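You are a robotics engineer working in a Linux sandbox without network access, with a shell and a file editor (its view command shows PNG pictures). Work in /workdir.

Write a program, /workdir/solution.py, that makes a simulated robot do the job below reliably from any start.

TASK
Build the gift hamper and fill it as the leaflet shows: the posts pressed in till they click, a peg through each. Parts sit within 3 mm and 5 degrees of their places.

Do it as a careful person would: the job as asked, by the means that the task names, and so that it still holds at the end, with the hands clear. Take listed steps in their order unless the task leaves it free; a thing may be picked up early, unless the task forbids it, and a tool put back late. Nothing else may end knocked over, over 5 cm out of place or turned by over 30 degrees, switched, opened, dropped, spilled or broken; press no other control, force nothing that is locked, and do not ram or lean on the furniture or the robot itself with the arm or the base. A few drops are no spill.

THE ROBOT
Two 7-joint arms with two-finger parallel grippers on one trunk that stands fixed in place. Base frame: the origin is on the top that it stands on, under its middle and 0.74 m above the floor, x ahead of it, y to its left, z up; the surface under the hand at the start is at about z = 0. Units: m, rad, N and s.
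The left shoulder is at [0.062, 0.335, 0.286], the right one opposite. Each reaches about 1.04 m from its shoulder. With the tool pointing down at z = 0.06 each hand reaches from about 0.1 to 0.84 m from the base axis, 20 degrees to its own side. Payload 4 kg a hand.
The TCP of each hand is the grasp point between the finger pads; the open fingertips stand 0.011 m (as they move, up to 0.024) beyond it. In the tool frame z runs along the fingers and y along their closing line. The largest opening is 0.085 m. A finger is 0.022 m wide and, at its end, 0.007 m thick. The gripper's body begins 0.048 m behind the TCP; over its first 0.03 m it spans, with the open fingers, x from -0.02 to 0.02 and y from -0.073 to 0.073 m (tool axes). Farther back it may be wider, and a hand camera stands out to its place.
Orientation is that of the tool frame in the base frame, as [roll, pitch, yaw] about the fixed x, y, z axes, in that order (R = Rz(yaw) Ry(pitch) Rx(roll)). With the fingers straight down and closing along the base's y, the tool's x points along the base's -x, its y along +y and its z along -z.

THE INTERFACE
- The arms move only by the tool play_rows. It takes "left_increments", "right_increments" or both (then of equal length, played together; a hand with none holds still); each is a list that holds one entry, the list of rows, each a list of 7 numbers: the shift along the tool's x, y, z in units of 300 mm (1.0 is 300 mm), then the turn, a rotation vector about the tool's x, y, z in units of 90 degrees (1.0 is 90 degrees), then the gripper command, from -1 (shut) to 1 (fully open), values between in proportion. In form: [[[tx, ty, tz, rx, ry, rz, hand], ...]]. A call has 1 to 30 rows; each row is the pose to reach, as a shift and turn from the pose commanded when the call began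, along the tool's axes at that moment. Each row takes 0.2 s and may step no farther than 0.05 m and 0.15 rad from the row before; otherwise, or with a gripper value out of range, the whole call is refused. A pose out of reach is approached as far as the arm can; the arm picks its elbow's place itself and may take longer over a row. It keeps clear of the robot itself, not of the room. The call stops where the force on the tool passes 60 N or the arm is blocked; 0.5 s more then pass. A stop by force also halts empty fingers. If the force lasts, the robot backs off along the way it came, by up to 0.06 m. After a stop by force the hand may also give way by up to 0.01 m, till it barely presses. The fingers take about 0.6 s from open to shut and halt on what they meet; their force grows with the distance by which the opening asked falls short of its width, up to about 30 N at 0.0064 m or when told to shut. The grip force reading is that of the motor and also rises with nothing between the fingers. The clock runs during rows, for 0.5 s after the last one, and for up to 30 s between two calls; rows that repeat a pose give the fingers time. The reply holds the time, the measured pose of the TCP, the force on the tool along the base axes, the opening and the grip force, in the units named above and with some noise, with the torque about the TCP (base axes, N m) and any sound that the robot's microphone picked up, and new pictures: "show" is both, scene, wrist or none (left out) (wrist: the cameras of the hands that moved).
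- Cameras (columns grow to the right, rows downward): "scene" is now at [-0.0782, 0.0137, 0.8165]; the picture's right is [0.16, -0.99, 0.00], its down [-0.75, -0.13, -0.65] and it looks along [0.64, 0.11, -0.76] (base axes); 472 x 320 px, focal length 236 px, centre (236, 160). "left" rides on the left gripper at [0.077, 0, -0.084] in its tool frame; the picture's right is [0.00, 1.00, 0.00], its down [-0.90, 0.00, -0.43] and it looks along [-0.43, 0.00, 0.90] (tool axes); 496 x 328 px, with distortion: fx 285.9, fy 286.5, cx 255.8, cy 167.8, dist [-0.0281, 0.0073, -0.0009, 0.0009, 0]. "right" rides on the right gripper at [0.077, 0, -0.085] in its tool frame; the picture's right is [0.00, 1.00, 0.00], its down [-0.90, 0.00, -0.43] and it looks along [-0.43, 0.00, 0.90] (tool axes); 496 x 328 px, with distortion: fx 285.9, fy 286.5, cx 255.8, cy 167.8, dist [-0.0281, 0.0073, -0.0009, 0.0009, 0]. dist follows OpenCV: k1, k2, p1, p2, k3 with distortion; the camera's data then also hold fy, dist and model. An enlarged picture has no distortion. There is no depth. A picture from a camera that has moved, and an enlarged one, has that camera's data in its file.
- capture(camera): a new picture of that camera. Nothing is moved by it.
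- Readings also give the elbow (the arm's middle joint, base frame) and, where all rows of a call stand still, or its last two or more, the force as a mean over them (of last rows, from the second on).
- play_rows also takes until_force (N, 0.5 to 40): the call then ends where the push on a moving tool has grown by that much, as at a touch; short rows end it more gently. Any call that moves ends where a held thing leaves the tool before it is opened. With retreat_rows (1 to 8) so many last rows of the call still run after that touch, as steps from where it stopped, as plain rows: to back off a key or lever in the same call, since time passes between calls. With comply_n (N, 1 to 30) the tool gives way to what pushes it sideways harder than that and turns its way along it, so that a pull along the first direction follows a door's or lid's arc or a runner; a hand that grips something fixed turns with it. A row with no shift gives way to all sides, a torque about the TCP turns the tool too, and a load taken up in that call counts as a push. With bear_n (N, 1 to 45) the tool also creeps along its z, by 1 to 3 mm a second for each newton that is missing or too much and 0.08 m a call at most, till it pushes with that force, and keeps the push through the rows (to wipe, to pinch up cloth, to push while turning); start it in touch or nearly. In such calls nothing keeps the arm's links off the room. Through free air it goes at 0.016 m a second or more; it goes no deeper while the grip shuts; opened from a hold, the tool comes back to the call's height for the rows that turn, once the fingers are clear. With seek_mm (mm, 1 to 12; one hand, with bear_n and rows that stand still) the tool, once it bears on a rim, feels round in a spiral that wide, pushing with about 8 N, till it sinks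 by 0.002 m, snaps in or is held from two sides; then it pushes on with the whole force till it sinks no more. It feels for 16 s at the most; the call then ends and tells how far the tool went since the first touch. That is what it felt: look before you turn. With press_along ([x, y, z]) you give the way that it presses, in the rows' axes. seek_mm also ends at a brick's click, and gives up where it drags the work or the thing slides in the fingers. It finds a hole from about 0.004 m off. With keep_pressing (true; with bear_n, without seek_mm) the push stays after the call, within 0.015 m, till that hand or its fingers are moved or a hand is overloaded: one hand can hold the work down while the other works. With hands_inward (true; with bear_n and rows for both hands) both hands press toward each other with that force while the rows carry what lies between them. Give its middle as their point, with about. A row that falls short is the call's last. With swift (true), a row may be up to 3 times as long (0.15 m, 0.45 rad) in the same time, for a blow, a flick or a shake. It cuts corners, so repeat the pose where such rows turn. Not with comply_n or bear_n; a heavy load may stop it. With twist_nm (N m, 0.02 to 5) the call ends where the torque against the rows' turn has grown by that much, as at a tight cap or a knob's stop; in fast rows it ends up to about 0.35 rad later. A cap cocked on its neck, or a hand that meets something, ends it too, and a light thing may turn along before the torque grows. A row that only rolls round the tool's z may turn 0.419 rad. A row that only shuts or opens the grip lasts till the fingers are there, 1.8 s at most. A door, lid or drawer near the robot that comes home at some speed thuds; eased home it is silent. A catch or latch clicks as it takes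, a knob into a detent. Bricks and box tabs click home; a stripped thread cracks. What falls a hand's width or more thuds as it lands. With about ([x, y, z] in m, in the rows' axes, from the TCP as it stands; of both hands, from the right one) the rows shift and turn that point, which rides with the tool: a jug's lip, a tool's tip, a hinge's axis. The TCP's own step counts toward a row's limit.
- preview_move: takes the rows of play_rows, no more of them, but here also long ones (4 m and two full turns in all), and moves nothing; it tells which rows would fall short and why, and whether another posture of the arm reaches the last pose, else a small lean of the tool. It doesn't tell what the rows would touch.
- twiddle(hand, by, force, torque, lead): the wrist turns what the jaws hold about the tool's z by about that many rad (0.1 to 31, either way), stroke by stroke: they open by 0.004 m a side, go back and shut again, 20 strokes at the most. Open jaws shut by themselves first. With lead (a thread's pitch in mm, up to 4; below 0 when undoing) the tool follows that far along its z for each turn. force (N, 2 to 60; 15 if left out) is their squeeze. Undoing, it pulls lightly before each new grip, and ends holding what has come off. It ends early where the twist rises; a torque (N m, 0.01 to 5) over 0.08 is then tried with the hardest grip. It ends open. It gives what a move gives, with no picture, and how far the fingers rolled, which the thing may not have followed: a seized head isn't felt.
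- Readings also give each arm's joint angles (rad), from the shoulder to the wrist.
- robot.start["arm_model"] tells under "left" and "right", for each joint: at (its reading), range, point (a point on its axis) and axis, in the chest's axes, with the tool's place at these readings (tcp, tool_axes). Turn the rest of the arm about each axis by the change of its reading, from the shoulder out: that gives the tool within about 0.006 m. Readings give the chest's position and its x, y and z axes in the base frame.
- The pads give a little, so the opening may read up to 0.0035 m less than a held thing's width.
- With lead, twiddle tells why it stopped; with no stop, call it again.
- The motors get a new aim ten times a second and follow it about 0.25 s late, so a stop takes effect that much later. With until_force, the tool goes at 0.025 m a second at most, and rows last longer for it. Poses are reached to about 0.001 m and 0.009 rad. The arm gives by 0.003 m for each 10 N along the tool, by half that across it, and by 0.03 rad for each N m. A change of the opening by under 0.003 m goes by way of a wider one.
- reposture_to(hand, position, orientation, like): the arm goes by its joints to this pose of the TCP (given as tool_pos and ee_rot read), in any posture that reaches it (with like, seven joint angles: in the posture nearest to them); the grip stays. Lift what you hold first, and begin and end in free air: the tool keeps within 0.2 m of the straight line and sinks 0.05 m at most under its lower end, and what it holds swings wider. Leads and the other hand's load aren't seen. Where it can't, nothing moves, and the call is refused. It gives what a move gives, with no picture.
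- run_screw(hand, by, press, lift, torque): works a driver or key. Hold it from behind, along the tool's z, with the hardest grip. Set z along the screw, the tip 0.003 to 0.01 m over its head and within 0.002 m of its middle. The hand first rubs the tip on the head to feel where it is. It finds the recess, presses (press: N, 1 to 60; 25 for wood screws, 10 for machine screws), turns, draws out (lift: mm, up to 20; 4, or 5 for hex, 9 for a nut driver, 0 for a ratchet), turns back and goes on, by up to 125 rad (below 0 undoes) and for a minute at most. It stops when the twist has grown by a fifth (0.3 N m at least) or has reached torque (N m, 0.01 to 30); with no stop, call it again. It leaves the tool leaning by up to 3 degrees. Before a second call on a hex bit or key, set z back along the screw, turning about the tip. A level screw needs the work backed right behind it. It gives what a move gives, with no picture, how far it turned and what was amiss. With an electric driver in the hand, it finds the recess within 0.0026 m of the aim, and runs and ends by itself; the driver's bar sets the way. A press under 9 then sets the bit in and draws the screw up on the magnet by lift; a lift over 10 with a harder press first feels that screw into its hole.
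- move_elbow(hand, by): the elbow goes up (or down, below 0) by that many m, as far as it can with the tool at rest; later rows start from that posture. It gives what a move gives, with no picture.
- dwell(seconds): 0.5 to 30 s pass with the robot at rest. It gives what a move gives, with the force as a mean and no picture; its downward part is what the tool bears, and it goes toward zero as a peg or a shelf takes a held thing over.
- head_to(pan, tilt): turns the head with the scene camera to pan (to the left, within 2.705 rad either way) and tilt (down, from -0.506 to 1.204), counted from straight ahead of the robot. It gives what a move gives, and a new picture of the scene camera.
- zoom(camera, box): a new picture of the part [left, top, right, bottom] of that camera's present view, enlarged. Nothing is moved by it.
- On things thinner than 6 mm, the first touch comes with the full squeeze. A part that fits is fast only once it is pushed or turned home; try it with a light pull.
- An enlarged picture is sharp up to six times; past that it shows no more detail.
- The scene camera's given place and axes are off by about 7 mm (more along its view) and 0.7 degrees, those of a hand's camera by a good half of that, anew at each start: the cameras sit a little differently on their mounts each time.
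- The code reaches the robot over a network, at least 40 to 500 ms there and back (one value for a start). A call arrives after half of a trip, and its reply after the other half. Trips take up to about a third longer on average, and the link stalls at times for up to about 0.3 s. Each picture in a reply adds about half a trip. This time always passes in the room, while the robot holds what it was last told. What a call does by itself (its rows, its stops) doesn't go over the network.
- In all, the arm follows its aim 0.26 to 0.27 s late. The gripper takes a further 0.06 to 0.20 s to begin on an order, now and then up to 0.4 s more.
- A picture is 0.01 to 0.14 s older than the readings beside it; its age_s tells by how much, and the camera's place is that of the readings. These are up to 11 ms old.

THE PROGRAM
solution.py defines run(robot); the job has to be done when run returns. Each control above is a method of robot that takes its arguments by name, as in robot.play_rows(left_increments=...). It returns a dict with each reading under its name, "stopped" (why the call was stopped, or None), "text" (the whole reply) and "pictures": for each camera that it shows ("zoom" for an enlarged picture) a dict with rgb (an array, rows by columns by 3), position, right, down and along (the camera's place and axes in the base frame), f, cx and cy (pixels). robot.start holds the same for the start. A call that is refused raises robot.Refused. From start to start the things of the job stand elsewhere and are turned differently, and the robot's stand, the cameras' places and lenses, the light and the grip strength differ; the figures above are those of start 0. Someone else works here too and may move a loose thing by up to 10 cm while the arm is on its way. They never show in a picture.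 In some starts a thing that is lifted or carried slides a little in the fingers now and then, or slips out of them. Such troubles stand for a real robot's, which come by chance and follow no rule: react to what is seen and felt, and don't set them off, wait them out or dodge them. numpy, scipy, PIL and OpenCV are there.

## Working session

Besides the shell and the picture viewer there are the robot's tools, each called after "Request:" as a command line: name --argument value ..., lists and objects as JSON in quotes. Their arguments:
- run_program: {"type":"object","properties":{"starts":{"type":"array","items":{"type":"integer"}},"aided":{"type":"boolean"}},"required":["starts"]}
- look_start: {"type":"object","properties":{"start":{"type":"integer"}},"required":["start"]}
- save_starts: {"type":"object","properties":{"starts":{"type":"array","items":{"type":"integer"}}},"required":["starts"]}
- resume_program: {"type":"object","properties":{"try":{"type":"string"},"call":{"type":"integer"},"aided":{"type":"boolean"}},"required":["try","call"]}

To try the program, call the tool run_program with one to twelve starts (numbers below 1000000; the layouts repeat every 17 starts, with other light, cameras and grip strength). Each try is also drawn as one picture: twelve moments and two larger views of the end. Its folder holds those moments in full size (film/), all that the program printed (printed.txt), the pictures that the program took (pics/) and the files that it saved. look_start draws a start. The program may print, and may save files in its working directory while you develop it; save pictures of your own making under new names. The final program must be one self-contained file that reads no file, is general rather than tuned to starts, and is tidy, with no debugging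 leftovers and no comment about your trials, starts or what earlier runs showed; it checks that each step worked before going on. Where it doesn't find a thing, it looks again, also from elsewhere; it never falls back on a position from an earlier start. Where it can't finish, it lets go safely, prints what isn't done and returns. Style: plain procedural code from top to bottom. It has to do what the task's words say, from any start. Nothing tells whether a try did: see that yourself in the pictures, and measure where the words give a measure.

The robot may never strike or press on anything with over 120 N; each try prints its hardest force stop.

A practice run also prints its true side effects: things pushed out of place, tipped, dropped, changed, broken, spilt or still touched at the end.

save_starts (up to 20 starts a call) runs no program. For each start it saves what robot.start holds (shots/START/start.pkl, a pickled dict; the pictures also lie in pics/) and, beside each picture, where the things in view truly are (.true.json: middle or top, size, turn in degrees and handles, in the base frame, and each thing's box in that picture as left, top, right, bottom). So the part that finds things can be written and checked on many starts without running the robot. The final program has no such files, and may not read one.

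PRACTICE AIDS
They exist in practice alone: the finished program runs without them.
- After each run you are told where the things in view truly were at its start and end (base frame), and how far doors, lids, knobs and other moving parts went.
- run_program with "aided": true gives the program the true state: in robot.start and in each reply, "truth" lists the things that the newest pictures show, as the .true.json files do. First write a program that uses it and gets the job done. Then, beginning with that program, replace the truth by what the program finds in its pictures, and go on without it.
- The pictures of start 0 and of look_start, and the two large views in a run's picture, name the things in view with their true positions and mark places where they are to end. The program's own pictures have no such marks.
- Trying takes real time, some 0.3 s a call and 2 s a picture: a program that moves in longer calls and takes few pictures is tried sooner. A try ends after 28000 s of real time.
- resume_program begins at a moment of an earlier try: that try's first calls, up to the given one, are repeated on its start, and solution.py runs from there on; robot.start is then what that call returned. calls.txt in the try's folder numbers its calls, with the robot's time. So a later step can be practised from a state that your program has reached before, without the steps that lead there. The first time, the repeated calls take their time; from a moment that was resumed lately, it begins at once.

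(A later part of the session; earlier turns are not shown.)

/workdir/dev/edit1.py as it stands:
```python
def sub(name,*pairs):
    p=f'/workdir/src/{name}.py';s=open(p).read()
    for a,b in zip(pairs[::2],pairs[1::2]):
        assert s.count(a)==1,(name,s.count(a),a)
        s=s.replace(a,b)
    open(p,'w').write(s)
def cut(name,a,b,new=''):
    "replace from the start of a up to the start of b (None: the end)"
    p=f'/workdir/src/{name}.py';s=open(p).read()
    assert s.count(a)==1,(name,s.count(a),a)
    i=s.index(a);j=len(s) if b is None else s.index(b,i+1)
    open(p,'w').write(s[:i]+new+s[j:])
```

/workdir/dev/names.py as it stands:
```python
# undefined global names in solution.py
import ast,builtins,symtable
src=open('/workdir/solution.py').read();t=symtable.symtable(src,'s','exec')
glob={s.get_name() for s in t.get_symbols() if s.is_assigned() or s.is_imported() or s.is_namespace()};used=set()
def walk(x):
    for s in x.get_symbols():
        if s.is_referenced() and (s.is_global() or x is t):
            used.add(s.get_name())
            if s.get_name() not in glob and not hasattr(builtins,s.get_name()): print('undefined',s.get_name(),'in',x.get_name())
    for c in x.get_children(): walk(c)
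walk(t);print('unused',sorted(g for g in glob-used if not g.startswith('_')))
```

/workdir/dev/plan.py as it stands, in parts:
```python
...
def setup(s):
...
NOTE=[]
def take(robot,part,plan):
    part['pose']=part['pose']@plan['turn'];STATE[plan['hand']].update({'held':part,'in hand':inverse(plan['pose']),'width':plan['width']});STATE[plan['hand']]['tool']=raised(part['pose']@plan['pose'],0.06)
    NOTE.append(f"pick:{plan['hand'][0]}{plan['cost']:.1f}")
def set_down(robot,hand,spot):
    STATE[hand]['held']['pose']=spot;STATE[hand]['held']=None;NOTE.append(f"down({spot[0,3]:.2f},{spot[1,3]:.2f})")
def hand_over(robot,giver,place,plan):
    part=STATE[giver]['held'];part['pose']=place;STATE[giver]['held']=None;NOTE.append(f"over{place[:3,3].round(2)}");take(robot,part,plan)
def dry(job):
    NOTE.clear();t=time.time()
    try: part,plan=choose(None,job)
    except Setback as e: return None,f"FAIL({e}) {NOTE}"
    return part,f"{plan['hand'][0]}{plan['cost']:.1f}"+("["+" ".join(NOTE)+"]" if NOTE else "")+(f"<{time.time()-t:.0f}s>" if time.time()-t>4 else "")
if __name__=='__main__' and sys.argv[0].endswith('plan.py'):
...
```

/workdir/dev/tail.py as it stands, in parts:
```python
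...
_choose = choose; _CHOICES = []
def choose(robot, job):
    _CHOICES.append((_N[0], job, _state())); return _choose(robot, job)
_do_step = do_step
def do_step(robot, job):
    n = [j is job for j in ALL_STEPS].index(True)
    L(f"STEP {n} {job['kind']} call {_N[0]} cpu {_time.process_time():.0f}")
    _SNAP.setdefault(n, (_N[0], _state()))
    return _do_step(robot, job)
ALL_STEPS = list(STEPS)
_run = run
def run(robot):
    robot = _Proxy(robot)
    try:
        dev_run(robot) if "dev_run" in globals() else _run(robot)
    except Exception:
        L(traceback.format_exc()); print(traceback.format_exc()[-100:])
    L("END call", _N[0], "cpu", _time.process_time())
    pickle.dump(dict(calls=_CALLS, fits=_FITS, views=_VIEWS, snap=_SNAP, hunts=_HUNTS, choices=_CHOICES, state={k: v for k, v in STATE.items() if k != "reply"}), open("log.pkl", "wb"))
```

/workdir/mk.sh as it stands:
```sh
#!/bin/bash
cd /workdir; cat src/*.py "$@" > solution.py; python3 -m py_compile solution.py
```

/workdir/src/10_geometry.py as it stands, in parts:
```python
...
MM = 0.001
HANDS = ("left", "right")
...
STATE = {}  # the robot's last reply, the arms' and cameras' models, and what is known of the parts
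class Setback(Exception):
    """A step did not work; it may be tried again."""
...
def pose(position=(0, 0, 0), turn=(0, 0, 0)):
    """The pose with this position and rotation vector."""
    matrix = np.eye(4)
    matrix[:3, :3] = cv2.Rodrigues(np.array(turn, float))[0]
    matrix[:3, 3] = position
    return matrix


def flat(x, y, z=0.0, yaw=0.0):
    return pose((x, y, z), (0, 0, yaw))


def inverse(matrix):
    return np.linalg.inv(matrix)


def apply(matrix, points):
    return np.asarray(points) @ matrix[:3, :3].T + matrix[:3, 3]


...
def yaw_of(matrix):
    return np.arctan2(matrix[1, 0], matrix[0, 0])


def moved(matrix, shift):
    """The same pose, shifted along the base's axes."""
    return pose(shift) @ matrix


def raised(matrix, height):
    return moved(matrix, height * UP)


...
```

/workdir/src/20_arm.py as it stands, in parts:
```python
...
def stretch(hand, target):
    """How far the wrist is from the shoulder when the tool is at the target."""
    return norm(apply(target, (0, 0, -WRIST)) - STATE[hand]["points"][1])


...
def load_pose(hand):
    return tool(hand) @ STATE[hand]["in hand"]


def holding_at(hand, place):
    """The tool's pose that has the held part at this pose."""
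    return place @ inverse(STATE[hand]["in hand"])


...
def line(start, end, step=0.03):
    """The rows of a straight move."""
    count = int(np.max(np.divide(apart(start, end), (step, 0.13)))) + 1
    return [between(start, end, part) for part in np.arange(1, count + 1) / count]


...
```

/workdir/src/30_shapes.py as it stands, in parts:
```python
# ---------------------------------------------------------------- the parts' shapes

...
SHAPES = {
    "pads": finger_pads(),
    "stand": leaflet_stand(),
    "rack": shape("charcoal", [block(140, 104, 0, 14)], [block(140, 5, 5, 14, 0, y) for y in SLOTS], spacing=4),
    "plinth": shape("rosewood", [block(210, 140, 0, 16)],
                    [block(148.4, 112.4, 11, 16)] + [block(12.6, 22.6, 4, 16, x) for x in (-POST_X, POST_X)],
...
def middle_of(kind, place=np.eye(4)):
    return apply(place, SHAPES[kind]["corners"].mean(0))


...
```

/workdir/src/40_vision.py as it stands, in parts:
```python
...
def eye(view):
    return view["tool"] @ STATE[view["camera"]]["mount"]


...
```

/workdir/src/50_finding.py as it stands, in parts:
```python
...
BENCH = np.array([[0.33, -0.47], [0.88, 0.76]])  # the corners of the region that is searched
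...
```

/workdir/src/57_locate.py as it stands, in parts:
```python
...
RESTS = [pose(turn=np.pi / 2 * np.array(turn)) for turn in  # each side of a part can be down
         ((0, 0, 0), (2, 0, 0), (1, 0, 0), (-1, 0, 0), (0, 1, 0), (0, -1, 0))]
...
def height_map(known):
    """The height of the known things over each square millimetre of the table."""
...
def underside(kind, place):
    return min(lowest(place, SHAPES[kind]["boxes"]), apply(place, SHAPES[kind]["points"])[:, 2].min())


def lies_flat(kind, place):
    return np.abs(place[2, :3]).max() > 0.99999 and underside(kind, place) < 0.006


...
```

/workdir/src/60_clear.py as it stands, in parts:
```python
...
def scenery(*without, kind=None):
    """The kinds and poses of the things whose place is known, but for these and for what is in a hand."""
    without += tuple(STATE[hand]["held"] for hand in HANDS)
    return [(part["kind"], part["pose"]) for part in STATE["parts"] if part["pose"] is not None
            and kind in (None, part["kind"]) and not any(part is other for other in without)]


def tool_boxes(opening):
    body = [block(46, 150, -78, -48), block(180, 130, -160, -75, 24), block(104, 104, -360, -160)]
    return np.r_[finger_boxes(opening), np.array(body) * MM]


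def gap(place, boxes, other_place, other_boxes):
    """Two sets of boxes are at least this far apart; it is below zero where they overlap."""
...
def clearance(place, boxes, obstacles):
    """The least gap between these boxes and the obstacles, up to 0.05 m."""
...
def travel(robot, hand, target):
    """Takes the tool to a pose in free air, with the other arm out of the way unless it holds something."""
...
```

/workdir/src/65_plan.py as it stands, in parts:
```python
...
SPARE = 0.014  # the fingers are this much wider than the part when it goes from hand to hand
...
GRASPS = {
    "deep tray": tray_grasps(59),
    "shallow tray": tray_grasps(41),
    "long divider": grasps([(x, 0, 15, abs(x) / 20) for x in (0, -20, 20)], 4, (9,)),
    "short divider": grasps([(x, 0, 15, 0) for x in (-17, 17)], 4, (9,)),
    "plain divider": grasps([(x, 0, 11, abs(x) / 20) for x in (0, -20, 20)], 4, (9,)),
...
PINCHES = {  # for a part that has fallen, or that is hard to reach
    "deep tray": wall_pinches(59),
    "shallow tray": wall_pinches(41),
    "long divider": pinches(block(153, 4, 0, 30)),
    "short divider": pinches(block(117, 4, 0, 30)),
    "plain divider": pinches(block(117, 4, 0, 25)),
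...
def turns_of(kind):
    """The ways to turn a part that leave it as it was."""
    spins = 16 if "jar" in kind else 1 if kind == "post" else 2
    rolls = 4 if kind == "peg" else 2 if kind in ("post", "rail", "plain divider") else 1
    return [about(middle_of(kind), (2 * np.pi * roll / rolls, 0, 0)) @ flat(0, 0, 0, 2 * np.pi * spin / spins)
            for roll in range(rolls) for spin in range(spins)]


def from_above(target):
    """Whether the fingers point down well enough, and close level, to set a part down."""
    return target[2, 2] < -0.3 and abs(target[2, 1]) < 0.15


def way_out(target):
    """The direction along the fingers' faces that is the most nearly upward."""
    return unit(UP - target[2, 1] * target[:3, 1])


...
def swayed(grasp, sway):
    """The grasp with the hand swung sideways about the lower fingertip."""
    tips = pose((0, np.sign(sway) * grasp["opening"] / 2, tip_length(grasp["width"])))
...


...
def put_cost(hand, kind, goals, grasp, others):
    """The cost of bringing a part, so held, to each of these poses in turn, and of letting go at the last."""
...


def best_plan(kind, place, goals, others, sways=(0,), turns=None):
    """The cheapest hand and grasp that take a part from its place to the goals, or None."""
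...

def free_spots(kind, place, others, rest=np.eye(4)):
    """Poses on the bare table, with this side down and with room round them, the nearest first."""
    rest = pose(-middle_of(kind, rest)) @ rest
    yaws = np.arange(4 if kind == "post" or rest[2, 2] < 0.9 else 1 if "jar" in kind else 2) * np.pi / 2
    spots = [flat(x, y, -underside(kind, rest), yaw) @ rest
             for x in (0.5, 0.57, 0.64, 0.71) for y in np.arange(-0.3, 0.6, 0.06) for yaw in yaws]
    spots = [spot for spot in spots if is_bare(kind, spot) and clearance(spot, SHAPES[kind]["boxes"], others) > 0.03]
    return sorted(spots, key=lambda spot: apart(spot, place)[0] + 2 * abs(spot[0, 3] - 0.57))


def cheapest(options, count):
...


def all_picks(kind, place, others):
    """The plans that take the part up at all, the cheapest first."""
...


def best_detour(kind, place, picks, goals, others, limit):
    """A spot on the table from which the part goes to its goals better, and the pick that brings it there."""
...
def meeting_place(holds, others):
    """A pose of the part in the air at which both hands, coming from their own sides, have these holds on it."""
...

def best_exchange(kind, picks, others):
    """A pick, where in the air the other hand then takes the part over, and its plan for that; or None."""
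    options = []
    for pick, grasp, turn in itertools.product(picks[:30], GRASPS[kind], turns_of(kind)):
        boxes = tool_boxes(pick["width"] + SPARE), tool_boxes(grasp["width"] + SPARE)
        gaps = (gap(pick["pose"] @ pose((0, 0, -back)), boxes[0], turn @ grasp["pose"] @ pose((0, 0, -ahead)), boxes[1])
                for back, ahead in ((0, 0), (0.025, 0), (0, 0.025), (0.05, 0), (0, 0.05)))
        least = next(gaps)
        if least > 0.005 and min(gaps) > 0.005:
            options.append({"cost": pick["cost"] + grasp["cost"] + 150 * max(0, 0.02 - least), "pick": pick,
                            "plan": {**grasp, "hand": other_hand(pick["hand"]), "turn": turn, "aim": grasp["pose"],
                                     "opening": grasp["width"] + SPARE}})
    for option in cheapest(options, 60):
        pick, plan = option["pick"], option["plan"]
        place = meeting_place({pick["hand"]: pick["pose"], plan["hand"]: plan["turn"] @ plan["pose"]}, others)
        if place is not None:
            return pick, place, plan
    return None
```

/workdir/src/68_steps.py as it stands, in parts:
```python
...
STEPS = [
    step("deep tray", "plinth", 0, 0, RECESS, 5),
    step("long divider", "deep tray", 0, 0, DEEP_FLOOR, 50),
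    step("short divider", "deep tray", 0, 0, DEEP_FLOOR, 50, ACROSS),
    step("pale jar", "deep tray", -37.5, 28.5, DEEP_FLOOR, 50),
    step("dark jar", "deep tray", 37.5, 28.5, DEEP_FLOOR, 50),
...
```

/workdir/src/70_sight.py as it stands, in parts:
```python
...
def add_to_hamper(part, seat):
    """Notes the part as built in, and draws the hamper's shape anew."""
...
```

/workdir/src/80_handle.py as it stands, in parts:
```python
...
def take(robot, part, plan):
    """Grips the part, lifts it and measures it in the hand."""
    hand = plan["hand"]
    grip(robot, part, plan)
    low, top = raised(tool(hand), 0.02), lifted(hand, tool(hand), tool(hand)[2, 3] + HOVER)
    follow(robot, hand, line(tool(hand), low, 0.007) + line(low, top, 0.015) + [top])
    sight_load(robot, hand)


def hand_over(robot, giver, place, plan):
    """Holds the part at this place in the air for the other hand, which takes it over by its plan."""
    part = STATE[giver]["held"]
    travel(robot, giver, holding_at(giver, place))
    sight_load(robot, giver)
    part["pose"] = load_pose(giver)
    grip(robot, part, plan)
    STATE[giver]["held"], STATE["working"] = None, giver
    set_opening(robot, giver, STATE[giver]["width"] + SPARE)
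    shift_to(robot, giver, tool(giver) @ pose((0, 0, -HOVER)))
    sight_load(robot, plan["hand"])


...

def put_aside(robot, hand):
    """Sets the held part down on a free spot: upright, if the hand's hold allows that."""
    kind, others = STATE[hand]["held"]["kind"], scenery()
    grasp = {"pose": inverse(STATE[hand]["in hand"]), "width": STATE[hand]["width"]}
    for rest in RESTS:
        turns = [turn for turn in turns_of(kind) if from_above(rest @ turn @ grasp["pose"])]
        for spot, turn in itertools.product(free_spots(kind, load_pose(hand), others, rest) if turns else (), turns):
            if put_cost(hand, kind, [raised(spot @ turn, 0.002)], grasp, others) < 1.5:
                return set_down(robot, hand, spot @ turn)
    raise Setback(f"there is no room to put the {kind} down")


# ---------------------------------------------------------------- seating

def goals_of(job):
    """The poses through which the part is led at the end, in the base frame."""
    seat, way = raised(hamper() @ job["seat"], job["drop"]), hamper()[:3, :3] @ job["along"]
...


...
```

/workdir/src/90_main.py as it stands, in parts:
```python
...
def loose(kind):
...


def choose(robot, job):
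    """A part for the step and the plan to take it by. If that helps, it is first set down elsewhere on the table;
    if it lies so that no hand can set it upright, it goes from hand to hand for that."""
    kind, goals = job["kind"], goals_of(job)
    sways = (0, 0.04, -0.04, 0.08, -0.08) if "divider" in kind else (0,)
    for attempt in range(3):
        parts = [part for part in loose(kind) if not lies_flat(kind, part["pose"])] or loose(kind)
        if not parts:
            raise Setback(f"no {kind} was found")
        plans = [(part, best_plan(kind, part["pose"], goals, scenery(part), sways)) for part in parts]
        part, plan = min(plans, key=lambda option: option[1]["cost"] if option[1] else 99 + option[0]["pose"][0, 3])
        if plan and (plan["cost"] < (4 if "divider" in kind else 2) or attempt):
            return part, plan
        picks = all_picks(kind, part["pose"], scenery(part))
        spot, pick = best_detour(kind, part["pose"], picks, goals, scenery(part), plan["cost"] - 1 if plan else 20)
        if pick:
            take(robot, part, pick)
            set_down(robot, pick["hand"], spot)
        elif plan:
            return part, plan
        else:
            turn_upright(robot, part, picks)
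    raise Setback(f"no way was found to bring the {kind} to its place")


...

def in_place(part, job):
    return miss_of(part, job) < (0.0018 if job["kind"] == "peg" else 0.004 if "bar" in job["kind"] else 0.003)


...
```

```bash
cd /workdir && export OMP_NUM_THREADS=1 OPENBLAS_NUM_THREADS=1 && cat /tmp/p1.txt | tail -1; cat > /tmp/a.py <<'E'
exec(open('/workdir/dev/plan.py').read())
setup(12)
for p in STATE['parts']:
    if 'divider' in p['kind'] or p['kind']=='rack': print(p['kind'],(p['pose'][:3,3]*1000).round(),yaw_of(p['pose']))
for job in STEPS[:9]:
    part,txt=dry(job);add_to_hamper(part,job['seat'])
part=loose('plain divider')[0];others=scenery(part)
print(part['pose'].round(3))
for hand in HANDS:
  print(hand,STATE[hand]['points'][1])
  for sway in (0,0.04,0.08,0.12,0.16):
    R=[]
    for g in GRASPS['plain divider']+PINCHES['plain divider']:
      for turn in turns_of('plain divider'):
        for sg in (1,-1):
          t=part['pose']@turn@swayed(g,sg*sway)
          if t[2,2]<-0.3:
            pl=[moved(t,f*way_out(t)) for f in (0,0.06)]
            c=min(clearance(x,tool_boxes(g['opening']),others+[('plain divider',part['pose'])]) for x in pl)
            if c>0.0002: R.append((round(max(stretch(hand,x) for x in pl),3),round(stretch(hand,t),3),round(c*1000,1),t[:3,2].round(2).tolist(),round(g['cost'],1)))
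    print(sway,sorted(R)[:2])
E
python3 /tmp/a.py
```

```text
8 de:l0.0 lo:l0.0 sh:l0.0 pa:l1.0 da:l1.0 da:l1.5 pa:l1.0 sh:r0.0 pl:l1.4 pl:l2.7 re:l0.5 gr:l0.1 bl:l0.6 li:r0.0 po:l0.6 po:l0.9 ra:l0.0[pick:r2.2 down(0.57,-0.12)]<7s> pe:r0.5 pe:l0.5[pick:r0.0 down(0.57,-0.18)]<6s>
rack [746. 105.   0.] 1.4151075576883714
long divider [708. 111.   5.] 1.41672916320403
short divider [734. 107.   5.] 1.415418893479693
plain divider [785.  99.   5.] 1.416028685504407
plain divider [759. 103.   5.] 1.4146152457250492
[[ 0.154 -0.988 -0.     0.785]
 [ 0.988  0.154 -0.     0.099]
 [ 0.    -0.     1.     0.005]
 [ 0.     0.     0.     1.   ]]
left [0.0558 0.3337 0.2857]
0 [(np.float64(0.763), np.float64(0.758), np.float64(1.8), [-0.07, -0.43, -0.9], 1.8), (np.float64(0.763), np.float64(0.758), np.float64(1.8), [-0.07, -0.43, -0.9], 1.8)]
0.04 [(np.float64(0.747), np.float64(0.744), np.float64(1.6), [-0.03, -0.44, -0.9], 2.8), (np.float64(0.747), np.float64(0.744), np.float64(1.6), [-0.03, -0.44, -0.9], 2.8)]
0.08 [(np.float64(0.732), np.float64(0.731), np.float64(1.3), [0.01, -0.44, -0.9], 1.8), (np.float64(0.732), np.float64(0.731), np.float64(1.3), [0.01, -0.44, -0.9], 1.8)]
0.12 [(np.float64(0.718), np.float64(0.718), np.float64(1.1), [0.05, -0.45, -0.89], 1.8), (np.float64(0.718), np.float64(0.718), np.float64(1.1), [0.05, -0.45, -0.89], 1.8)]
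0.16 [(np.float64(0.704), np.float64(0.704), np.float64(0.8), [0.09, -0.45, -0.89], 2.8), (np.float64(0.704), np.float64(0.704), np.float64(0.8), [0.09, -0.45, -0.89], 2.8)]
right [ 0.0615 -0.3351  0.2857]
0 [(np.float64(0.755), np.float64(0.75), np.float64(1.8), [0.07, 0.43, -0.9], 2.8), (np.float64(0.755), np.float64(0.75), np.float64(1.8), [0.07, 0.43, -0.9], 2.8)]
0.04 [(np.float64(0.742), np.float64(0.738), np.float64(1.6), [0.11, 0.42, -0.9], 2.8), (np.float64(0.742), np.float64(0.738), np.float64(1.6), [0.11, 0.42, -0.9], 2.8)]
0.08 [(np.float64(0.729), np.float64(0.727), np.float64(1.3), [0.15, 0.42, -0.9], 2.8), (np.float64(0.729), np.float64(0.727), np.float64(1.3), [0.15, 0.42, -0.9], 2.8)]
0.12 [(np.float64(0.716), np.float64(0.716), np.float64(1.1), [0.18, 0.41, -0.89], 2.8), (np.float64(0.716), np.float64(0.716), np.float64(1.1), [0.18, 0.41, -0.89], 2.8)]
0.16 [(np.float64(0.705), np.float64(0.705), np.float64(0.8), [0.22, 0.4, -0.89], 2.8), (np.float64(0.705), np.float64(0.705), np.float64(0.8), [0.22, 0.4, -0.89], 2.8)]
```

```bash
cd /workdir && export OMP_NUM_THREADS=1 OPENBLAS_NUM_THREADS=1 && python3 - <<'E'
exec(open('/workdir/dev/edit1.py').read())
sub('90_main','''    sways = (0, 0.04, -0.04, 0.08, -0.08) if "divider" in kind else (0,)
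''','''    sways = (0, 0.04, -0.04, 0.08, -0.08, 0.12, -0.12, 0.16, -0.16) if "divider" in kind else (0,)
''','''(plan["cost"] < (4 if "divider" in kind else 2) or attempt)''','''(plan["cost"] < 2 or "divider" in kind or attempt)''')
E
cat > dev/plan2.py <<'E'
exec(open('/workdir/dev/plan.py').read())
rng=np.random.default_rng(int(sys.argv[1]))
CASES=[(1,2),(2,2),(2,1),(8,2),(3,2),(3,1),(10,2),(10,1),(10,4),(14,2),(16,2),(13,1),(0,1),(7,2),(13,2)]
for n,rest in [CASES[int(i)] for i in sys.argv[2:]] or CASES:
    s=int(rng.integers(17));setup(s)
    for job in STEPS[:n]: add_to_hamper([p for p in STATE['parts'] if p['kind']==job['kind'] and not p['built']][0],job['seat'])
    job=STEPS[n];kind=job['kind'];part,*more=loose(kind)
    for m in more: m['pose']=None
    while True:
        R=pose(-middle_of(kind,RESTS[rest]))@RESTS[rest];p=flat(rng.uniform(0.48,0.75),rng.uniform(-0.3,0.5),-underside(kind,R),rng.uniform(0,7))@R
        if clearance(p,SHAPES[kind]['boxes'],scenery(part))>0.005: break
    part['pose']=p;t=time.time()
    print(s,kind,'rest',rest,middle_of(kind,p).round(2),dry(job)[1],flush=True)
E
(timeout 560 python3 dev/plan2.py 1 > /tmp/p1.txt 2>&1 &) ; timeout 560 python3 dev/plan2.py 2; sleep 10; echo; cat /tmp/p1.txt
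```

```text
14 long divider rest 2 [0.64 0.28 0.  ] FAIL(there is no room to put the long divider down) ['pick:l1.6', 'over[ 0.69 -0.04  0.22]', 'pick:r0.0']
4 short divider rest 2 [0.64 0.39 0.  ] FAIL(there is no room to put the short divider down) ['pick:l1.5', 'over[0.59 0.01 0.19]', 'pick:r0.0']
8 short divider rest 1 [ 0.54 -0.22  0.02] l0.0[pick:r1.5 over[ 0.64 -0.06  0.21] pick:l0.0 down(0.57,0.36)]<5s>
15 plain divider rest 2 [0.64 0.31 0.  ] l0.0[pick:l1.5 over[ 0.68 -0.04  0.27] pick:r1.0 down(0.57,-0.12)]<5s>
6 pale jar rest 2 [0.56 0.44 0.02] l1.0[pick:l1.0 down(0.57,0.42)]
3 pale jar rest 1 [0.75 0.06 0.02] FAIL(there is no room to put the pale jar down) ['pick:l1.0', 'over[0.57 0.03 0.22]', 'pick:r0.0']
4 red bar rest 2 [ 0.59 -0.01  0.02] l0.5[pick:l1.5 over[ 0.66 -0.05  0.18] pick:r0.0 down(0.50,-0.06)]<10s>
0 red bar rest 1 [ 0.48 -0.18  0.01] l0.5[pick:r1.4 over[ 0.57 -0.01  0.27] pick:l0.0 down(0.57,0.30)]<6s>
13 red bar rest 4 [0.73 0.47 0.05] r0.5[pick:l1.1 over[ 0.65 -0.05  0.12] pick:r0.0 down(0.57,-0.18)]<7s>
7 post rest 2 [ 0.5  -0.15  0.02] r0.3[pick:r1.2 over[ 0.58 -0.    0.2 ] pick:l0.0 down(0.57,-0.18)]<13s>
1 rail rest 2 [0.72 0.39 0.02] l0.0[pick:l1.5 over[ 0.69 -0.07  0.27] pick:r0.0 down(0.57,-0.06)]<12s>
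11 lid rest 1 [0.49 0.48 0.01] FAIL(no way was found to take the lid) []
16 deep tray rest 1 [0.49 0.41 0.03] FAIL(no way was found to take the deep tray) []
1 shallow tray rest 2 [0.67 0.29 0.06] FAIL(no way was found to take the shallow tray) []
13 lid rest 2 [0.66 0.46 0.06] r0.0[pick:l1.0 over[ 0.58 -0.11  0.12] pick:r0.0 down(0.57,-0.30)]<7s>

8 long divider rest 2 [0.52 0.48 0.  ] FAIL(there is no room to put the long divider down) ['pick:l1.6', 'over[ 0.69 -0.04  0.22]', 'pick:r0.0']
8 short divider rest 2 [0.65 0.43 0.  ] FAIL(there is no room to put the short divider down) ['pick:l1.5', 'over[ 0.67 -0.04  0.13]', 'pick:r0.0']
12 short divider rest 1 [0.66 0.33 0.02] FAIL(there is no room to put the short divider down) ['pick:l1.2', 'over[ 0.65 -0.03  0.22]', 'pick:r0.0']
8 plain divider rest 2 [0.65 0.28 0.  ] l0.0[pick:l1.5 over[ 0.59 -0.09  0.14] pick:r1.0 down(0.57,-0.12)]<5s>
16 pale jar rest 2 [0.72 0.04 0.02] l1.0[pick:r1.8 over[ 0.65 -0.07  0.13] pick:l0.0 down(0.57,0.48)]<4s>
4 pale jar rest 1 [0.49 0.24 0.02] r1.0[pick:l1.0 over[0.58 0.03 0.14] pick:r0.0 down(0.71,-0.30)]<6s>
16 red bar rest 2 [0.5  0.36 0.02] r0.5[pick:l1.4 over[ 0.65 -0.05  0.13] pick:r1.0 down(0.50,-0.06)]<9s>
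14 red bar rest 1 [0.53 0.02 0.01] l0.5[pick:l5.2 over[ 0.63 -0.04  0.2 ] pick:r0.0 down(0.50,-0.06)]<12s>
10 red bar rest 4 [0.58 0.28 0.05] l0.5[pick:r1.4 down(0.64,0.30)]<14s>
4 post rest 2 [0.6  0.39 0.02] r0.8[pick:l1.2 over[0.6  0.   0.27] pick:r0.0 down(0.57,-0.12)]<14s>
1 rail rest 2 [ 0.75 -0.11  0.02] l0.0[pick:l1.5 over[ 0.66 -0.07  0.24] pick:r0.0 down(0.57,-0.06)]<19s>
13 lid rest 1 [0.64 0.37 0.01] FAIL(no way was found to take the lid) []
9 deep tray rest 1 [0.52 0.46 0.03] FAIL(no way was found to take the deep tray) []
```

```bash
cd /workdir && export OMP_NUM_THREADS=1 OPENBLAS_NUM_THREADS=1 && cat > /tmp/a.py <<'E'
exec(open('/workdir/dev/plan.py').read())
ims=[]
for s in (14,4,8,3,12,9):
    setup(s)
    h=height_map(scenery());im=np.uint8(np.clip(h>0,0,1)*120+np.clip(h*1500,0,130))
    im=np.dstack([im]*3)
    for sp in free_spots('long divider',flat(0.6,0),scenery()):
        a,b=apply(sp,[(-0.076,0,0),(0.076,0,0)]);cv2.line(im,*[tuple(np.int32((q[:2]-BENCH[0])/MM).tolist()) for q in (a,b)],(0,255,0),2)
    ims.append(cv2.resize(im.transpose(1,0,2)[::-1,::-1],None,fx=0.55,fy=0.55))
cv2.imwrite('pics/a.png',np.vstack([np.hstack(ims[i:i+2]) for i in (0,2,4)]))
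E
python3 /tmp/a.py
```

```text
(no output)
```

View /workdir/pics/a.png

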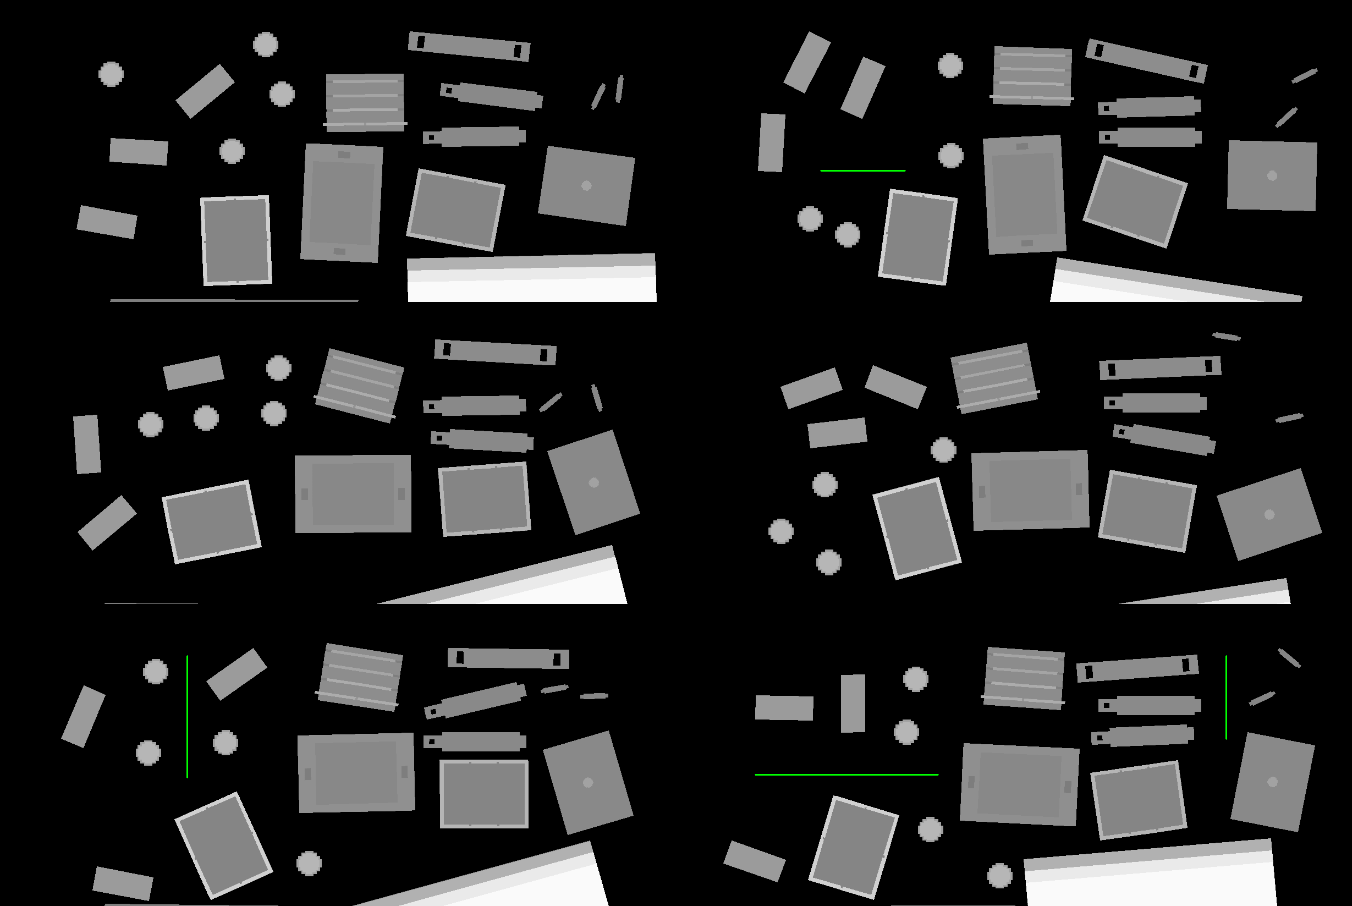

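```bash
cd /workdir && export OMP_NUM_THREADS=1 OPENBLAS_NUM_THREADS=1 && python3 - <<'E'
exec(open('/workdir/dev/edit1.py').read())
cut('65_plan','def best_exchange',None,'''def best_exchange(kind, picks, goals, others):
    """A plan by which one hand picks the part up and the other takes it over in the air, or None.
    If it can, the second hand holds it so that it can go straight to the goals."""
    options = []
    for hand, grasp in itertools.product(HANDS, GRASPS[kind]):
        put = put_cost(hand, kind, goals, grasp, others)
        for pick, turn in itertools.product([pick for pick in picks if pick["hand"] != hand][:20], turns_of(kind)):
            boxes = tool_boxes(pick["width"] + SPARE), tool_boxes(grasp["width"] + SPARE)
            gaps = (gap(pick["pose"] @ pose((0, 0, -back)), boxes[0], turn @ grasp["pose"] @ pose((0, 0, -ahead)), boxes[1])
                    for back, ahead in ((0, 0), (0.025, 0), (0, 0.025), (0.05, 0), (0, 0.05)))
            least = next(gaps)
            if least > 0.005 and min(gaps) > 0.005:
                options.append({**grasp, "hand": hand, "turn": turn, "aim": grasp["pose"], "pick": pick,
                                "opening": grasp["width"] + SPARE, "direct": put < np.inf,
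                                "cost": pick["cost"] + grasp["cost"] + min(put, 5) + 150 * max(0, 0.02 - least)})
    for plan in cheapest(options, 60):
        pick = plan["pick"]
        place = meeting_place({pick["hand"]: pick["pose"], plan["hand"]: plan["turn"] @ plan["pose"]}, others)
        if place is not None:
            return {**plan, "meeting": place}
    return None


''')
sub('65_plan','''def free_spots(kind, place, others, rest=np.eye(4)):''','''def free_spots(kind, place, others, rest=np.eye(4), margin=0.03):''',
'SHAPES[kind]["boxes"], others) > 0.03]','SHAPES[kind]["boxes"], others) > margin]')
sub('80_handle','''    """Grips the part, lifts it and measures it in the hand."""
    hand = plan["hand"]
''','''    """Grips the part, lifts it and measures it in the hand."""
    hand = plan["hand"]
    if "meeting" in plan:
        take(robot, part, plan["pick"])
        return hand_over(robot, part, plan)
''','''def hand_over(robot, giver, place, plan):
    """Holds the part at this place in the air for the other hand, which takes it over by its plan."""
    part = STATE[giver]["held"]
    travel(robot, giver, holding_at(giver, place))''','''def hand_over(robot, part, plan):
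    """Holds the part out in the air for the other hand, which takes it over by its plan."""
    giver = plan["pick"]["hand"]
    travel(robot, giver, holding_at(giver, plan["meeting"]))''')
cut('80_handle','def put_aside','# -------','''def put_aside(robot, hand):
    """Sets the held part down on a free spot, or where it came from: upright, if the hand's hold allows that."""
    part, others = STATE[hand]["held"], scenery()
    kind, grasp = part["kind"], {"pose": inverse(STATE[hand]["in hand"]), "width": STATE[hand]["width"]}
    for rest, (margin, limit) in itertools.product(RESTS, ((0.03, 1.5), (0.008, 5))):
        turns = [turn for turn in turns_of(kind) if from_above(rest @ turn @ grasp["pose"])]
        spots = free_spots(kind, load_pose(hand), others, rest, margin) if turns else []
        if underside(kind, part["pose"]) < 0.001 and part["pose"][2, :3] @ rest[2, :3] > 0.999:
            spots.append(part["pose"])
        for spot, turn in itertools.product(spots, turns):
            if put_cost(hand, kind, [raised(spot @ turn, 0.002)], grasp, others) < limit:
                return set_down(robot, hand, spot @ turn)
    raise Setback(f"there is no room to put the {kind} down")


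''')
cut('90_main','def choose','def in_place','''def choose(robot, job):
    """A part for the step and the plan to take it by. If that helps, it is first set down elsewhere on the table;
    if it lies so that no hand can set it upright, it goes from hand to hand."""
    kind, goals = job["kind"], goals_of(job)
    sways = (0, 0.04, -0.04, 0.08, -0.08, 0.12, -0.12, 0.16, -0.16) if "divider" in kind else (0,)
    for attempt in range(3):
        parts = [part for part in loose(kind) if not lies_flat(kind, part["pose"])] or loose(kind)
        if not parts:
            raise Setback(f"no {kind} was found")
        plans = [(part, best_plan(kind, part["pose"], goals, scenery(part), sways)) for part in parts]
        part, plan = min(plans, key=lambda option: option[1]["cost"] if option[1] else 99 + option[0]["pose"][0, 3])
        if plan and (plan["cost"] < 2 or "divider" in kind or attempt):
            return part, plan
        picks = all_picks(kind, part["pose"], scenery(part))
        spot, pick = best_detour(kind, part["pose"], picks, goals, scenery(part), plan["cost"] - 1 if plan else 20)
        if pick:
            take(robot, part, pick)
            set_down(robot, pick["hand"], spot)
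            continue
        plan = plan or best_exchange(kind, picks, goals, scenery(part))
        if plan is None:
            break
        if plan.get("direct", True):
            return part, plan
        take(robot, part, plan)
        put_aside(robot, plan["hand"])
    raise Setback(f"no way was found to bring the {kind} to its place")


''')
E
python3 - <<'E'
s=open('/workdir/dev/plan.py').read()
s=s.replace("def take(robot,part,plan):\n","def take(robot,part,plan):\n    if 'meeting' in plan: NOTE.append(f\"via {plan['pick']['cost']:.1f}\");part['pose']=plan['meeting']\n")
s=s.replace("""return part,f"{plan['hand'][0]}""","""return part,"X"*("meeting" in plan)+f"{plan['hand'][0]}""")
open('/workdir/dev/plan.py','w').write(s)
E
./mk.sh dev/tail.py && python3 dev/names.py; (timeout 300 python3 dev/plan2.py 1 0 1 2 3 4 5 6 7 > /tmp/p1.txt 2>&1 &) ; timeout 300 python3 dev/plan2.py 2 0 1 2 3 4 5 6 7 13; echo; cat /tmp/p1.txt; python3 dev/plan.py 12
```

```text
undefined dev_run in run
unused []
14 long divider rest 2 [0.64 0.28 0.  ] Xr1.8<5s>
4 short divider rest 2 [0.64 0.39 0.  ] Xr1.7
8 short divider rest 1 [ 0.54 -0.22  0.02] Xl1.5<5s>
15 plain divider rest 2 [0.64 0.31 0.  ] Xr2.5<6s>
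6 pale jar rest 2 [0.56 0.44 0.02] l1.0[pick:l1.0 down(0.57,0.42)]
3 pale jar rest 1 [0.75 0.06 0.02] Xl2.0<7s>
4 red bar rest 2 [ 0.59 -0.01  0.02] Xl2.2<14s>
0 red bar rest 1 [ 0.48 -0.18  0.01] Xl2.1<9s>
13 shallow tray rest 2 [ 0.5  -0.15  0.06] l0.0[pick:r2.0 down(0.50,-0.12)]<15s>

8 long divider rest 2 [0.52 0.48 0.  ] Xr1.8<4s>
8 short divider rest 2 [0.65 0.43 0.  ] Xr1.7
12 short divider rest 1 [0.66 0.33 0.02] Xr1.4<4s>
8 plain divider rest 2 [0.65 0.28 0.  ] Xr2.5<6s>
16 pale jar rest 2 [0.72 0.04 0.02] Xl4.0<6s>
4 pale jar rest 1 [0.49 0.24 0.02] Xl2.0<7s>
16 red bar rest 2 [0.5  0.36 0.02] Xr3.8<13s>
14 red bar rest 1 [0.53 0.02 0.01] Xl6.2<17s>
12 de:l0.0 lo:l0.0 sh:l0.9 pa:l1.0 da:l1.0 da:l2.0 pa:l1.0 sh:l0.0 pl:l2.9 pl:l4.3 re:l0.5 gr:l0.4 bl:l0.5 li:r0.5 po:r0.9 po:l0.9 ra:l0.0[pick:r2.1 down(0.57,-0.12)]<8s> pe:r0.5 pe:l0.5[pick:r0.0 down(0.57,-0.18)]<7s>
```

Request:
run_program --starts '[12,4]'

```text
start 12: the program ran to its end; ended at 1791 s after 926 calls; force stops 0; side effects: none; picture: runs/018_start12/film.png
truly, at the start (base frame, m): hamper plinth middle [0.573, 0.113, 0.008], turned 91.0 degrees; deep hamper tray middle [0.441, 0.353, 0.03], turned 24.0 degrees; shallow hamper tray middle [0.535, -0.119, 0.021], turned 90.0 degrees; long notched divider middle [0.708, 0.112, 0.02], turned 81.0 degrees; short notched divider middle [0.734, 0.107, 0.02], turned 81.0 degrees; plain divider middle [0.785, 0.099, 0.018], turned 81.0 degrees; plain divider middle [0.76, 0.103, 0.018], turned 81.0 degrees; small dark honey jar middle [0.758, 0.478, 0.021], turned 73.0 degrees; small dark honey jar middle [0.628, 0.35, 0.021], turned 35.0 degrees; small pale honey jar middle [0.61, 0.491, 0.021], turned -15.0 degrees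; small pale honey jar middle [0.409, 0.198, 0.021], turned 55.0 degrees; red tea bar middle [0.372, 0.537, 0.012], turned 170.0 degrees; green tea bar middle [0.753, 0.33, 0.012], turned 35.0 degrees; blue tea bar middle [0.676, 0.609, 0.012], turned -113.0 degrees; hamper lid middle [0.555, -0.308, 0.014], turned 16.0 degrees; bamboo peg middle [0.726, -0.248, 0.005], turned 100.0 degrees
truly, at the end (base frame, m): hamper plinth middle [0.573, 0.115, 0.008], turned 91.0 degrees; deep hamper tray middle [0.574, 0.115, 0.041], turned -89.0 degrees; shallow hamper tray middle [0.574, 0.115, 0.086], turned 91.0 degrees; long notched divider middle [0.573, 0.115, 0.035], turned 91.0 degrees; short notched divider middle [0.573, 0.115, 0.035], turned 1.0 degrees; plain divider middle [0.573, 0.14, 0.087], turned -179.0 degrees; plain divider middle [0.574, 0.09, 0.087], turned -179.0 degrees; small dark honey jar middle [0.602, 0.079, 0.041], turned 74.0 degrees; small dark honey jar middle [0.544, 0.153, 0.041], turned 149.0 degrees; small pale honey jar middle [0.601, 0.153, 0.041], turned -81.0 degrees; small pale honey jar middle [0.546, 0.077, 0.041], turned 103.0 degrees; red tea bar middle [0.577, 0.064, 0.086], turned 93.0 degrees; green tea bar middle [0.573, 0.115, 0.086], turned 92.0 degrees; blue tea bar middle [0.573, 0.166, 0.086], turned -89.0 degrees; hamper lid middle [0.582, 0.114, 0.118], turned -90.0 degrees; bamboo peg middle [0.726, -0.248, 0.005], turned 100.0 degrees
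Setback with the red bar: the red bar does not sit in its place.
Setback with the red bar: the fingers did not close on the red bar.
Setback with the red bar: no way was found to bring the red bar to its place.
Setback with the red bar: no way was found to bring the red bar to its place.
Setback with the post: the hamper is not where it was.
Setback with the post: the hamper is not where it was.
Setback with the post: the post slipped out of the fingers.
Setback with the post: the post slipped out of the fingers.
Setback with the post: the hamper is not where it was.
Setback with the post: the hamper is not where it was.
Not done: post, post, rail, peg, peg.

start 4: the program ran to its end; ended at 1753 s after 1083 calls; force stops 0; side effects: none; picture: runs/018_start4/film.png
truly, at the start (base frame, m): hamper plinth middle [0.525, 0.127, 0.008], turned -177.0 degrees; deep hamper tray middle [0.448, 0.321, 0.03], turned 172.0 degrees; shallow hamper tray middle [0.512, -0.074, 0.021], turned 72.0 degrees; long notched divider middle [0.702, 0.114, 0.02], turned 88.0 degrees; short notched divider middle [0.728, 0.113, 0.02], turned 88.0 degrees; plain divider middle [0.78, 0.111, 0.018], turned 88.0 degrees; plain divider middle [0.754, 0.112, 0.018], turned 88.0 degrees; small dark honey jar middle [0.76, 0.262, 0.021], turned -26.0 degrees; small dark honey jar middle [0.454, 0.448, 0.021], turned 76.0 degrees; small pale honey jar middle [0.597, 0.261, 0.021], turned -144.0 degrees; small pale honey jar middle [0.483, 0.517, 0.021], turned 177.0 degrees; red tea bar middle [0.72, 0.421, 0.012], turned -114.0 degrees; green tea bar middle [0.766, 0.523, 0.012], turned 62.0 degrees; blue tea bar middle [0.62, 0.587, 0.012], turned -93.0 degrees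; hamper lid middle [0.56, -0.323, 0.014], turned -92.0 degrees; bamboo peg middle [0.741, -0.382, 0.005], turned 116.0 degrees
truly, at the end (base frame, m): hamper plinth middle [0.524, 0.126, 0.008], turned -177.0 degrees; deep hamper tray middle [0.523, 0.126, 0.041], turned -177.0 degrees; shallow hamper tray middle [0.523, 0.126, 0.086], turned -177.0 degrees; long notched divider middle [0.523, 0.126, 0.035], turned 3.0 degrees; short notched divider middle [0.524, 0.126, 0.035], turned 93.0 degrees; plain divider middle [0.497, 0.124, 0.087], turned 93.0 degrees; plain divider middle [0.548, 0.128, 0.087], turned 93.0 degrees; small dark honey jar middle [0.559, 0.157, 0.041], turned -23.0 degrees; small dark honey jar middle [0.487, 0.095, 0.041], turned 12.0 degrees; small pale honey jar middle [0.484, 0.153, 0.041], turned 39.0 degrees; small pale honey jar middle [0.562, 0.1, 0.041], turned 0.0 degrees; red tea bar middle [0.573, 0.128, 0.086], turned -176.0 degrees; green tea bar middle [0.522, 0.125, 0.086], turned 3.0 degrees; blue tea bar middle [0.472, 0.123, 0.086], turned -177.0 degrees; hamper lid middle [0.522, 0.125, 0.114], turned -177.0 degrees; bamboo peg middle [0.436, 0.121, 0.175], turned -177.0 degrees
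Setback with the long divider: the long divider slipped out of the fingers.
Setback with the peg: the peg is not where it was.
The hamper is built and filled.
```

```bash
cd /workdir && grep -n "STEP\|SETBACK\|SEATED\|LOCATE\|missing\|REFUSED\|Trace" runs/018_start12/log.txt | cut -c1-170
```

```text
11:  missing before ['pale jar']
25:  missing after []
26:STEP 0 deep tray call 22 cpu 37
168: SEATED deep tray miss=1.2 [ 0.81 -0.6   0.12] [ 0.3  0.6 -1.4]
169:STEP 1 long divider call 91 cpu 42
252: SEATED long divider miss=0.6 [0.39 0.22 0.02] [-0.   0.   3.4]
253:STEP 2 short divider call 137 cpu 45
334: SEATED short divider miss=0.4 [ 0.12  0.23 -0.01] [-0.   0.   1.8]
335:STEP 3 pale jar call 180 cpu 48
401: SEATED pale jar miss=0.5 [ 0.49  0.1  -0.04] [-0.2 -0.   0. ]
402:STEP 4 dark jar call 211 cpu 52
470: SEATED dark jar miss=1.0 [ 0.97 -0.14 -0.04] [-0.1 -0.   0. ]
471:STEP 5 dark jar call 244 cpu 55
536: SEATED dark jar miss=1.1 [ 0.61  0.9  -0.09] [0.1 0.3 0. ]
537:STEP 6 pale jar call 274 cpu 56
600: SEATED pale jar miss=0.7 [-0.1   0.66 -0.09] [0.  0.3 0. ]
601:STEP 7 shallow tray call 302 cpu 58
676: SEATED shallow tray miss=1.2 [ 0.72 -0.17  0.42] [ 1.1  0.5 -3.8]
677:STEP 8 plain divider call 342 cpu 61
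766: SEATED plain divider miss=0.5 [ 0.12 -0.37  0.13] [ 0.  -0.1 -1.3]
767:STEP 9 plain divider call 391 cpu 67
857: SEATED plain divider miss=0.4 [ 0.28 -0.29  0.03] [ 0.  -0.   0.2]
858:STEP 10 red bar call 441 cpu 72
926: SEATED red bar miss=14.0 [-0.12  1.04 12.09] [-45.   14.8  -3.1]
928:  missing before []
943: LOCATE[0] red bar v[479, 481, 484, 486] merit=0.109 middle [575.3  65.6 106.4] z-row [ 0.1  0.8 -0.6]
960: LOCATE[1] red bar v[488, 490, 492, 497] merit=0.250 middle [576.1  66.4  98.4] z-row [-0.2   0.   -0.98]
962:  missing after []
963:STEP 10 red bar call 497 cpu 99
982: ! SETBACK in take the fingers did not close on the red bar
983: ! SETBACK in choose the fingers did not close on the red bar
985:  missing before ['red bar']
1002: LOCATE[2] red bar v[514, 516, 520, 522, 524] merit=0.115 middle [574.7  64.4  87.2] z-row [ 0.03 -0.29  0.96]
1020: LOCATE[3] red bar v[526, 529, 531, 536] merit=0.265 middle [576.9  64.6  84.5] z-row [ 0.01 -0.04  1.  ]
1022:  missing after []
1023:STEP 10 red bar call 536 cpu 143
1025: ! SETBACK in choose no way was found to bring the red bar to its place
1027:  missing before []
1042: LOCATE[4] red bar v[541, 543, 546, 548] merit=0.110 middle [580.6  63.4 104.2] z-row [ 0.21 -0.69  0.69]
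1060: LOCATE[5] red bar v[550, 553, 555, 560] merit=0.262 middle [576.   65.   84.9] z-row [ 0.03 -0.02  1.  ]
1062:  missing after []
1063:STEP 10 red bar call 560 cpu 190
1065: ! SETBACK in choose no way was found to bring the red bar to its place
1067:  missing before []
1083: LOCATE[6] red bar v[564, 566, 569, 571, 573] merit=0.104 middle [574.8  64.1  84.3] z-row [0.02 0.06 1.  ]
1101: LOCATE[7] red bar v[575, 578, 580, 585] merit=0.275 middle [576.4  65.   86.3] z-row [-0.   -0.01  1.  ]
1103:  missing after []
1104:STEP 10 red bar call 585 cpu 238
1118: SEATED red bar miss=2.1 [-1.48  0.07 -0.17] [-0.1 -0.2 16.1]
1119:STEP 11 green bar call 591 cpu 240
1186: SEATED green bar miss=1.2 [-0.19 -0.76 -0.43] [ 0.4 -0.3  5.8]
1187:STEP 12 blue bar call 623 cpu 243
1255: SEATED blue bar miss=0.8 [-0.51 -0.47 -0.38] [ 0.2 -0.5 -0.2]
1256:STEP 13 lid call 656 cpu 247
1351: SEATED lid miss=2.2 [ 0.05 -1.39  0.2 ] [-0.5 -0.7 -9.1]
1352:STEP 14 post call 703 cpu 252
1421: ! SETBACK in aim_at_seat the hamper is not where it was
1422: ! SETBACK in seat_part the hamper is not where it was
1439:  missing before []
1452:  missing after []
1453:STEP 14 post call 755 cpu 258
1498: ! SETBACK in aim_at_seat the hamper is not where it was
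1499: ! SETBACK in seat_part the hamper is not where it was
1516:  missing before []
1533:  missing after []
1534:STEP 14 post call 800 cpu 262
1570: ! SETBACK in aim_at_seat the post slipped out of the fingers
1571: ! SETBACK in seat_part the post slipped out of the fingers
1573:  missing before ['post']
1587: LOCATE[8] post v[826, 828, 831, 833] merit=0.322 middle [583.5 -99.2   5.3] z-row [-0.01 -0.05 -1.  ]
1598: LOCATE[9] post v[835, 837, 839, 841] merit=0.535 middle [583.5 -96.9   5.4] z-row [ 0.01 -0.12 -0.99]
1600:  missing after []
1601:STEP 14 post call 841 cpu 280
1662: ! SETBACK in take the post slipped out of the fingers
1664:  missing before ['post']
1680: LOCATE[10] post v[884, 886, 889, 891, 893] merit=0.237 middle [ 637.9 -239.3    5.3] z-row [ 0.01  0.02 -1.  ]
1693: LOCATE[11] post v[895, 898, 901, 904] merit=0.564 middle [ 637.4 -237.9    4.4] z-row [-0.   -0.06 -1.  ]
1695:  missing after []
1696:STEP 14 post call 904 cpu 346
1707:  missing before []
1719:  missing after []
1720:STEP 14 post call 920 cpu 348
```

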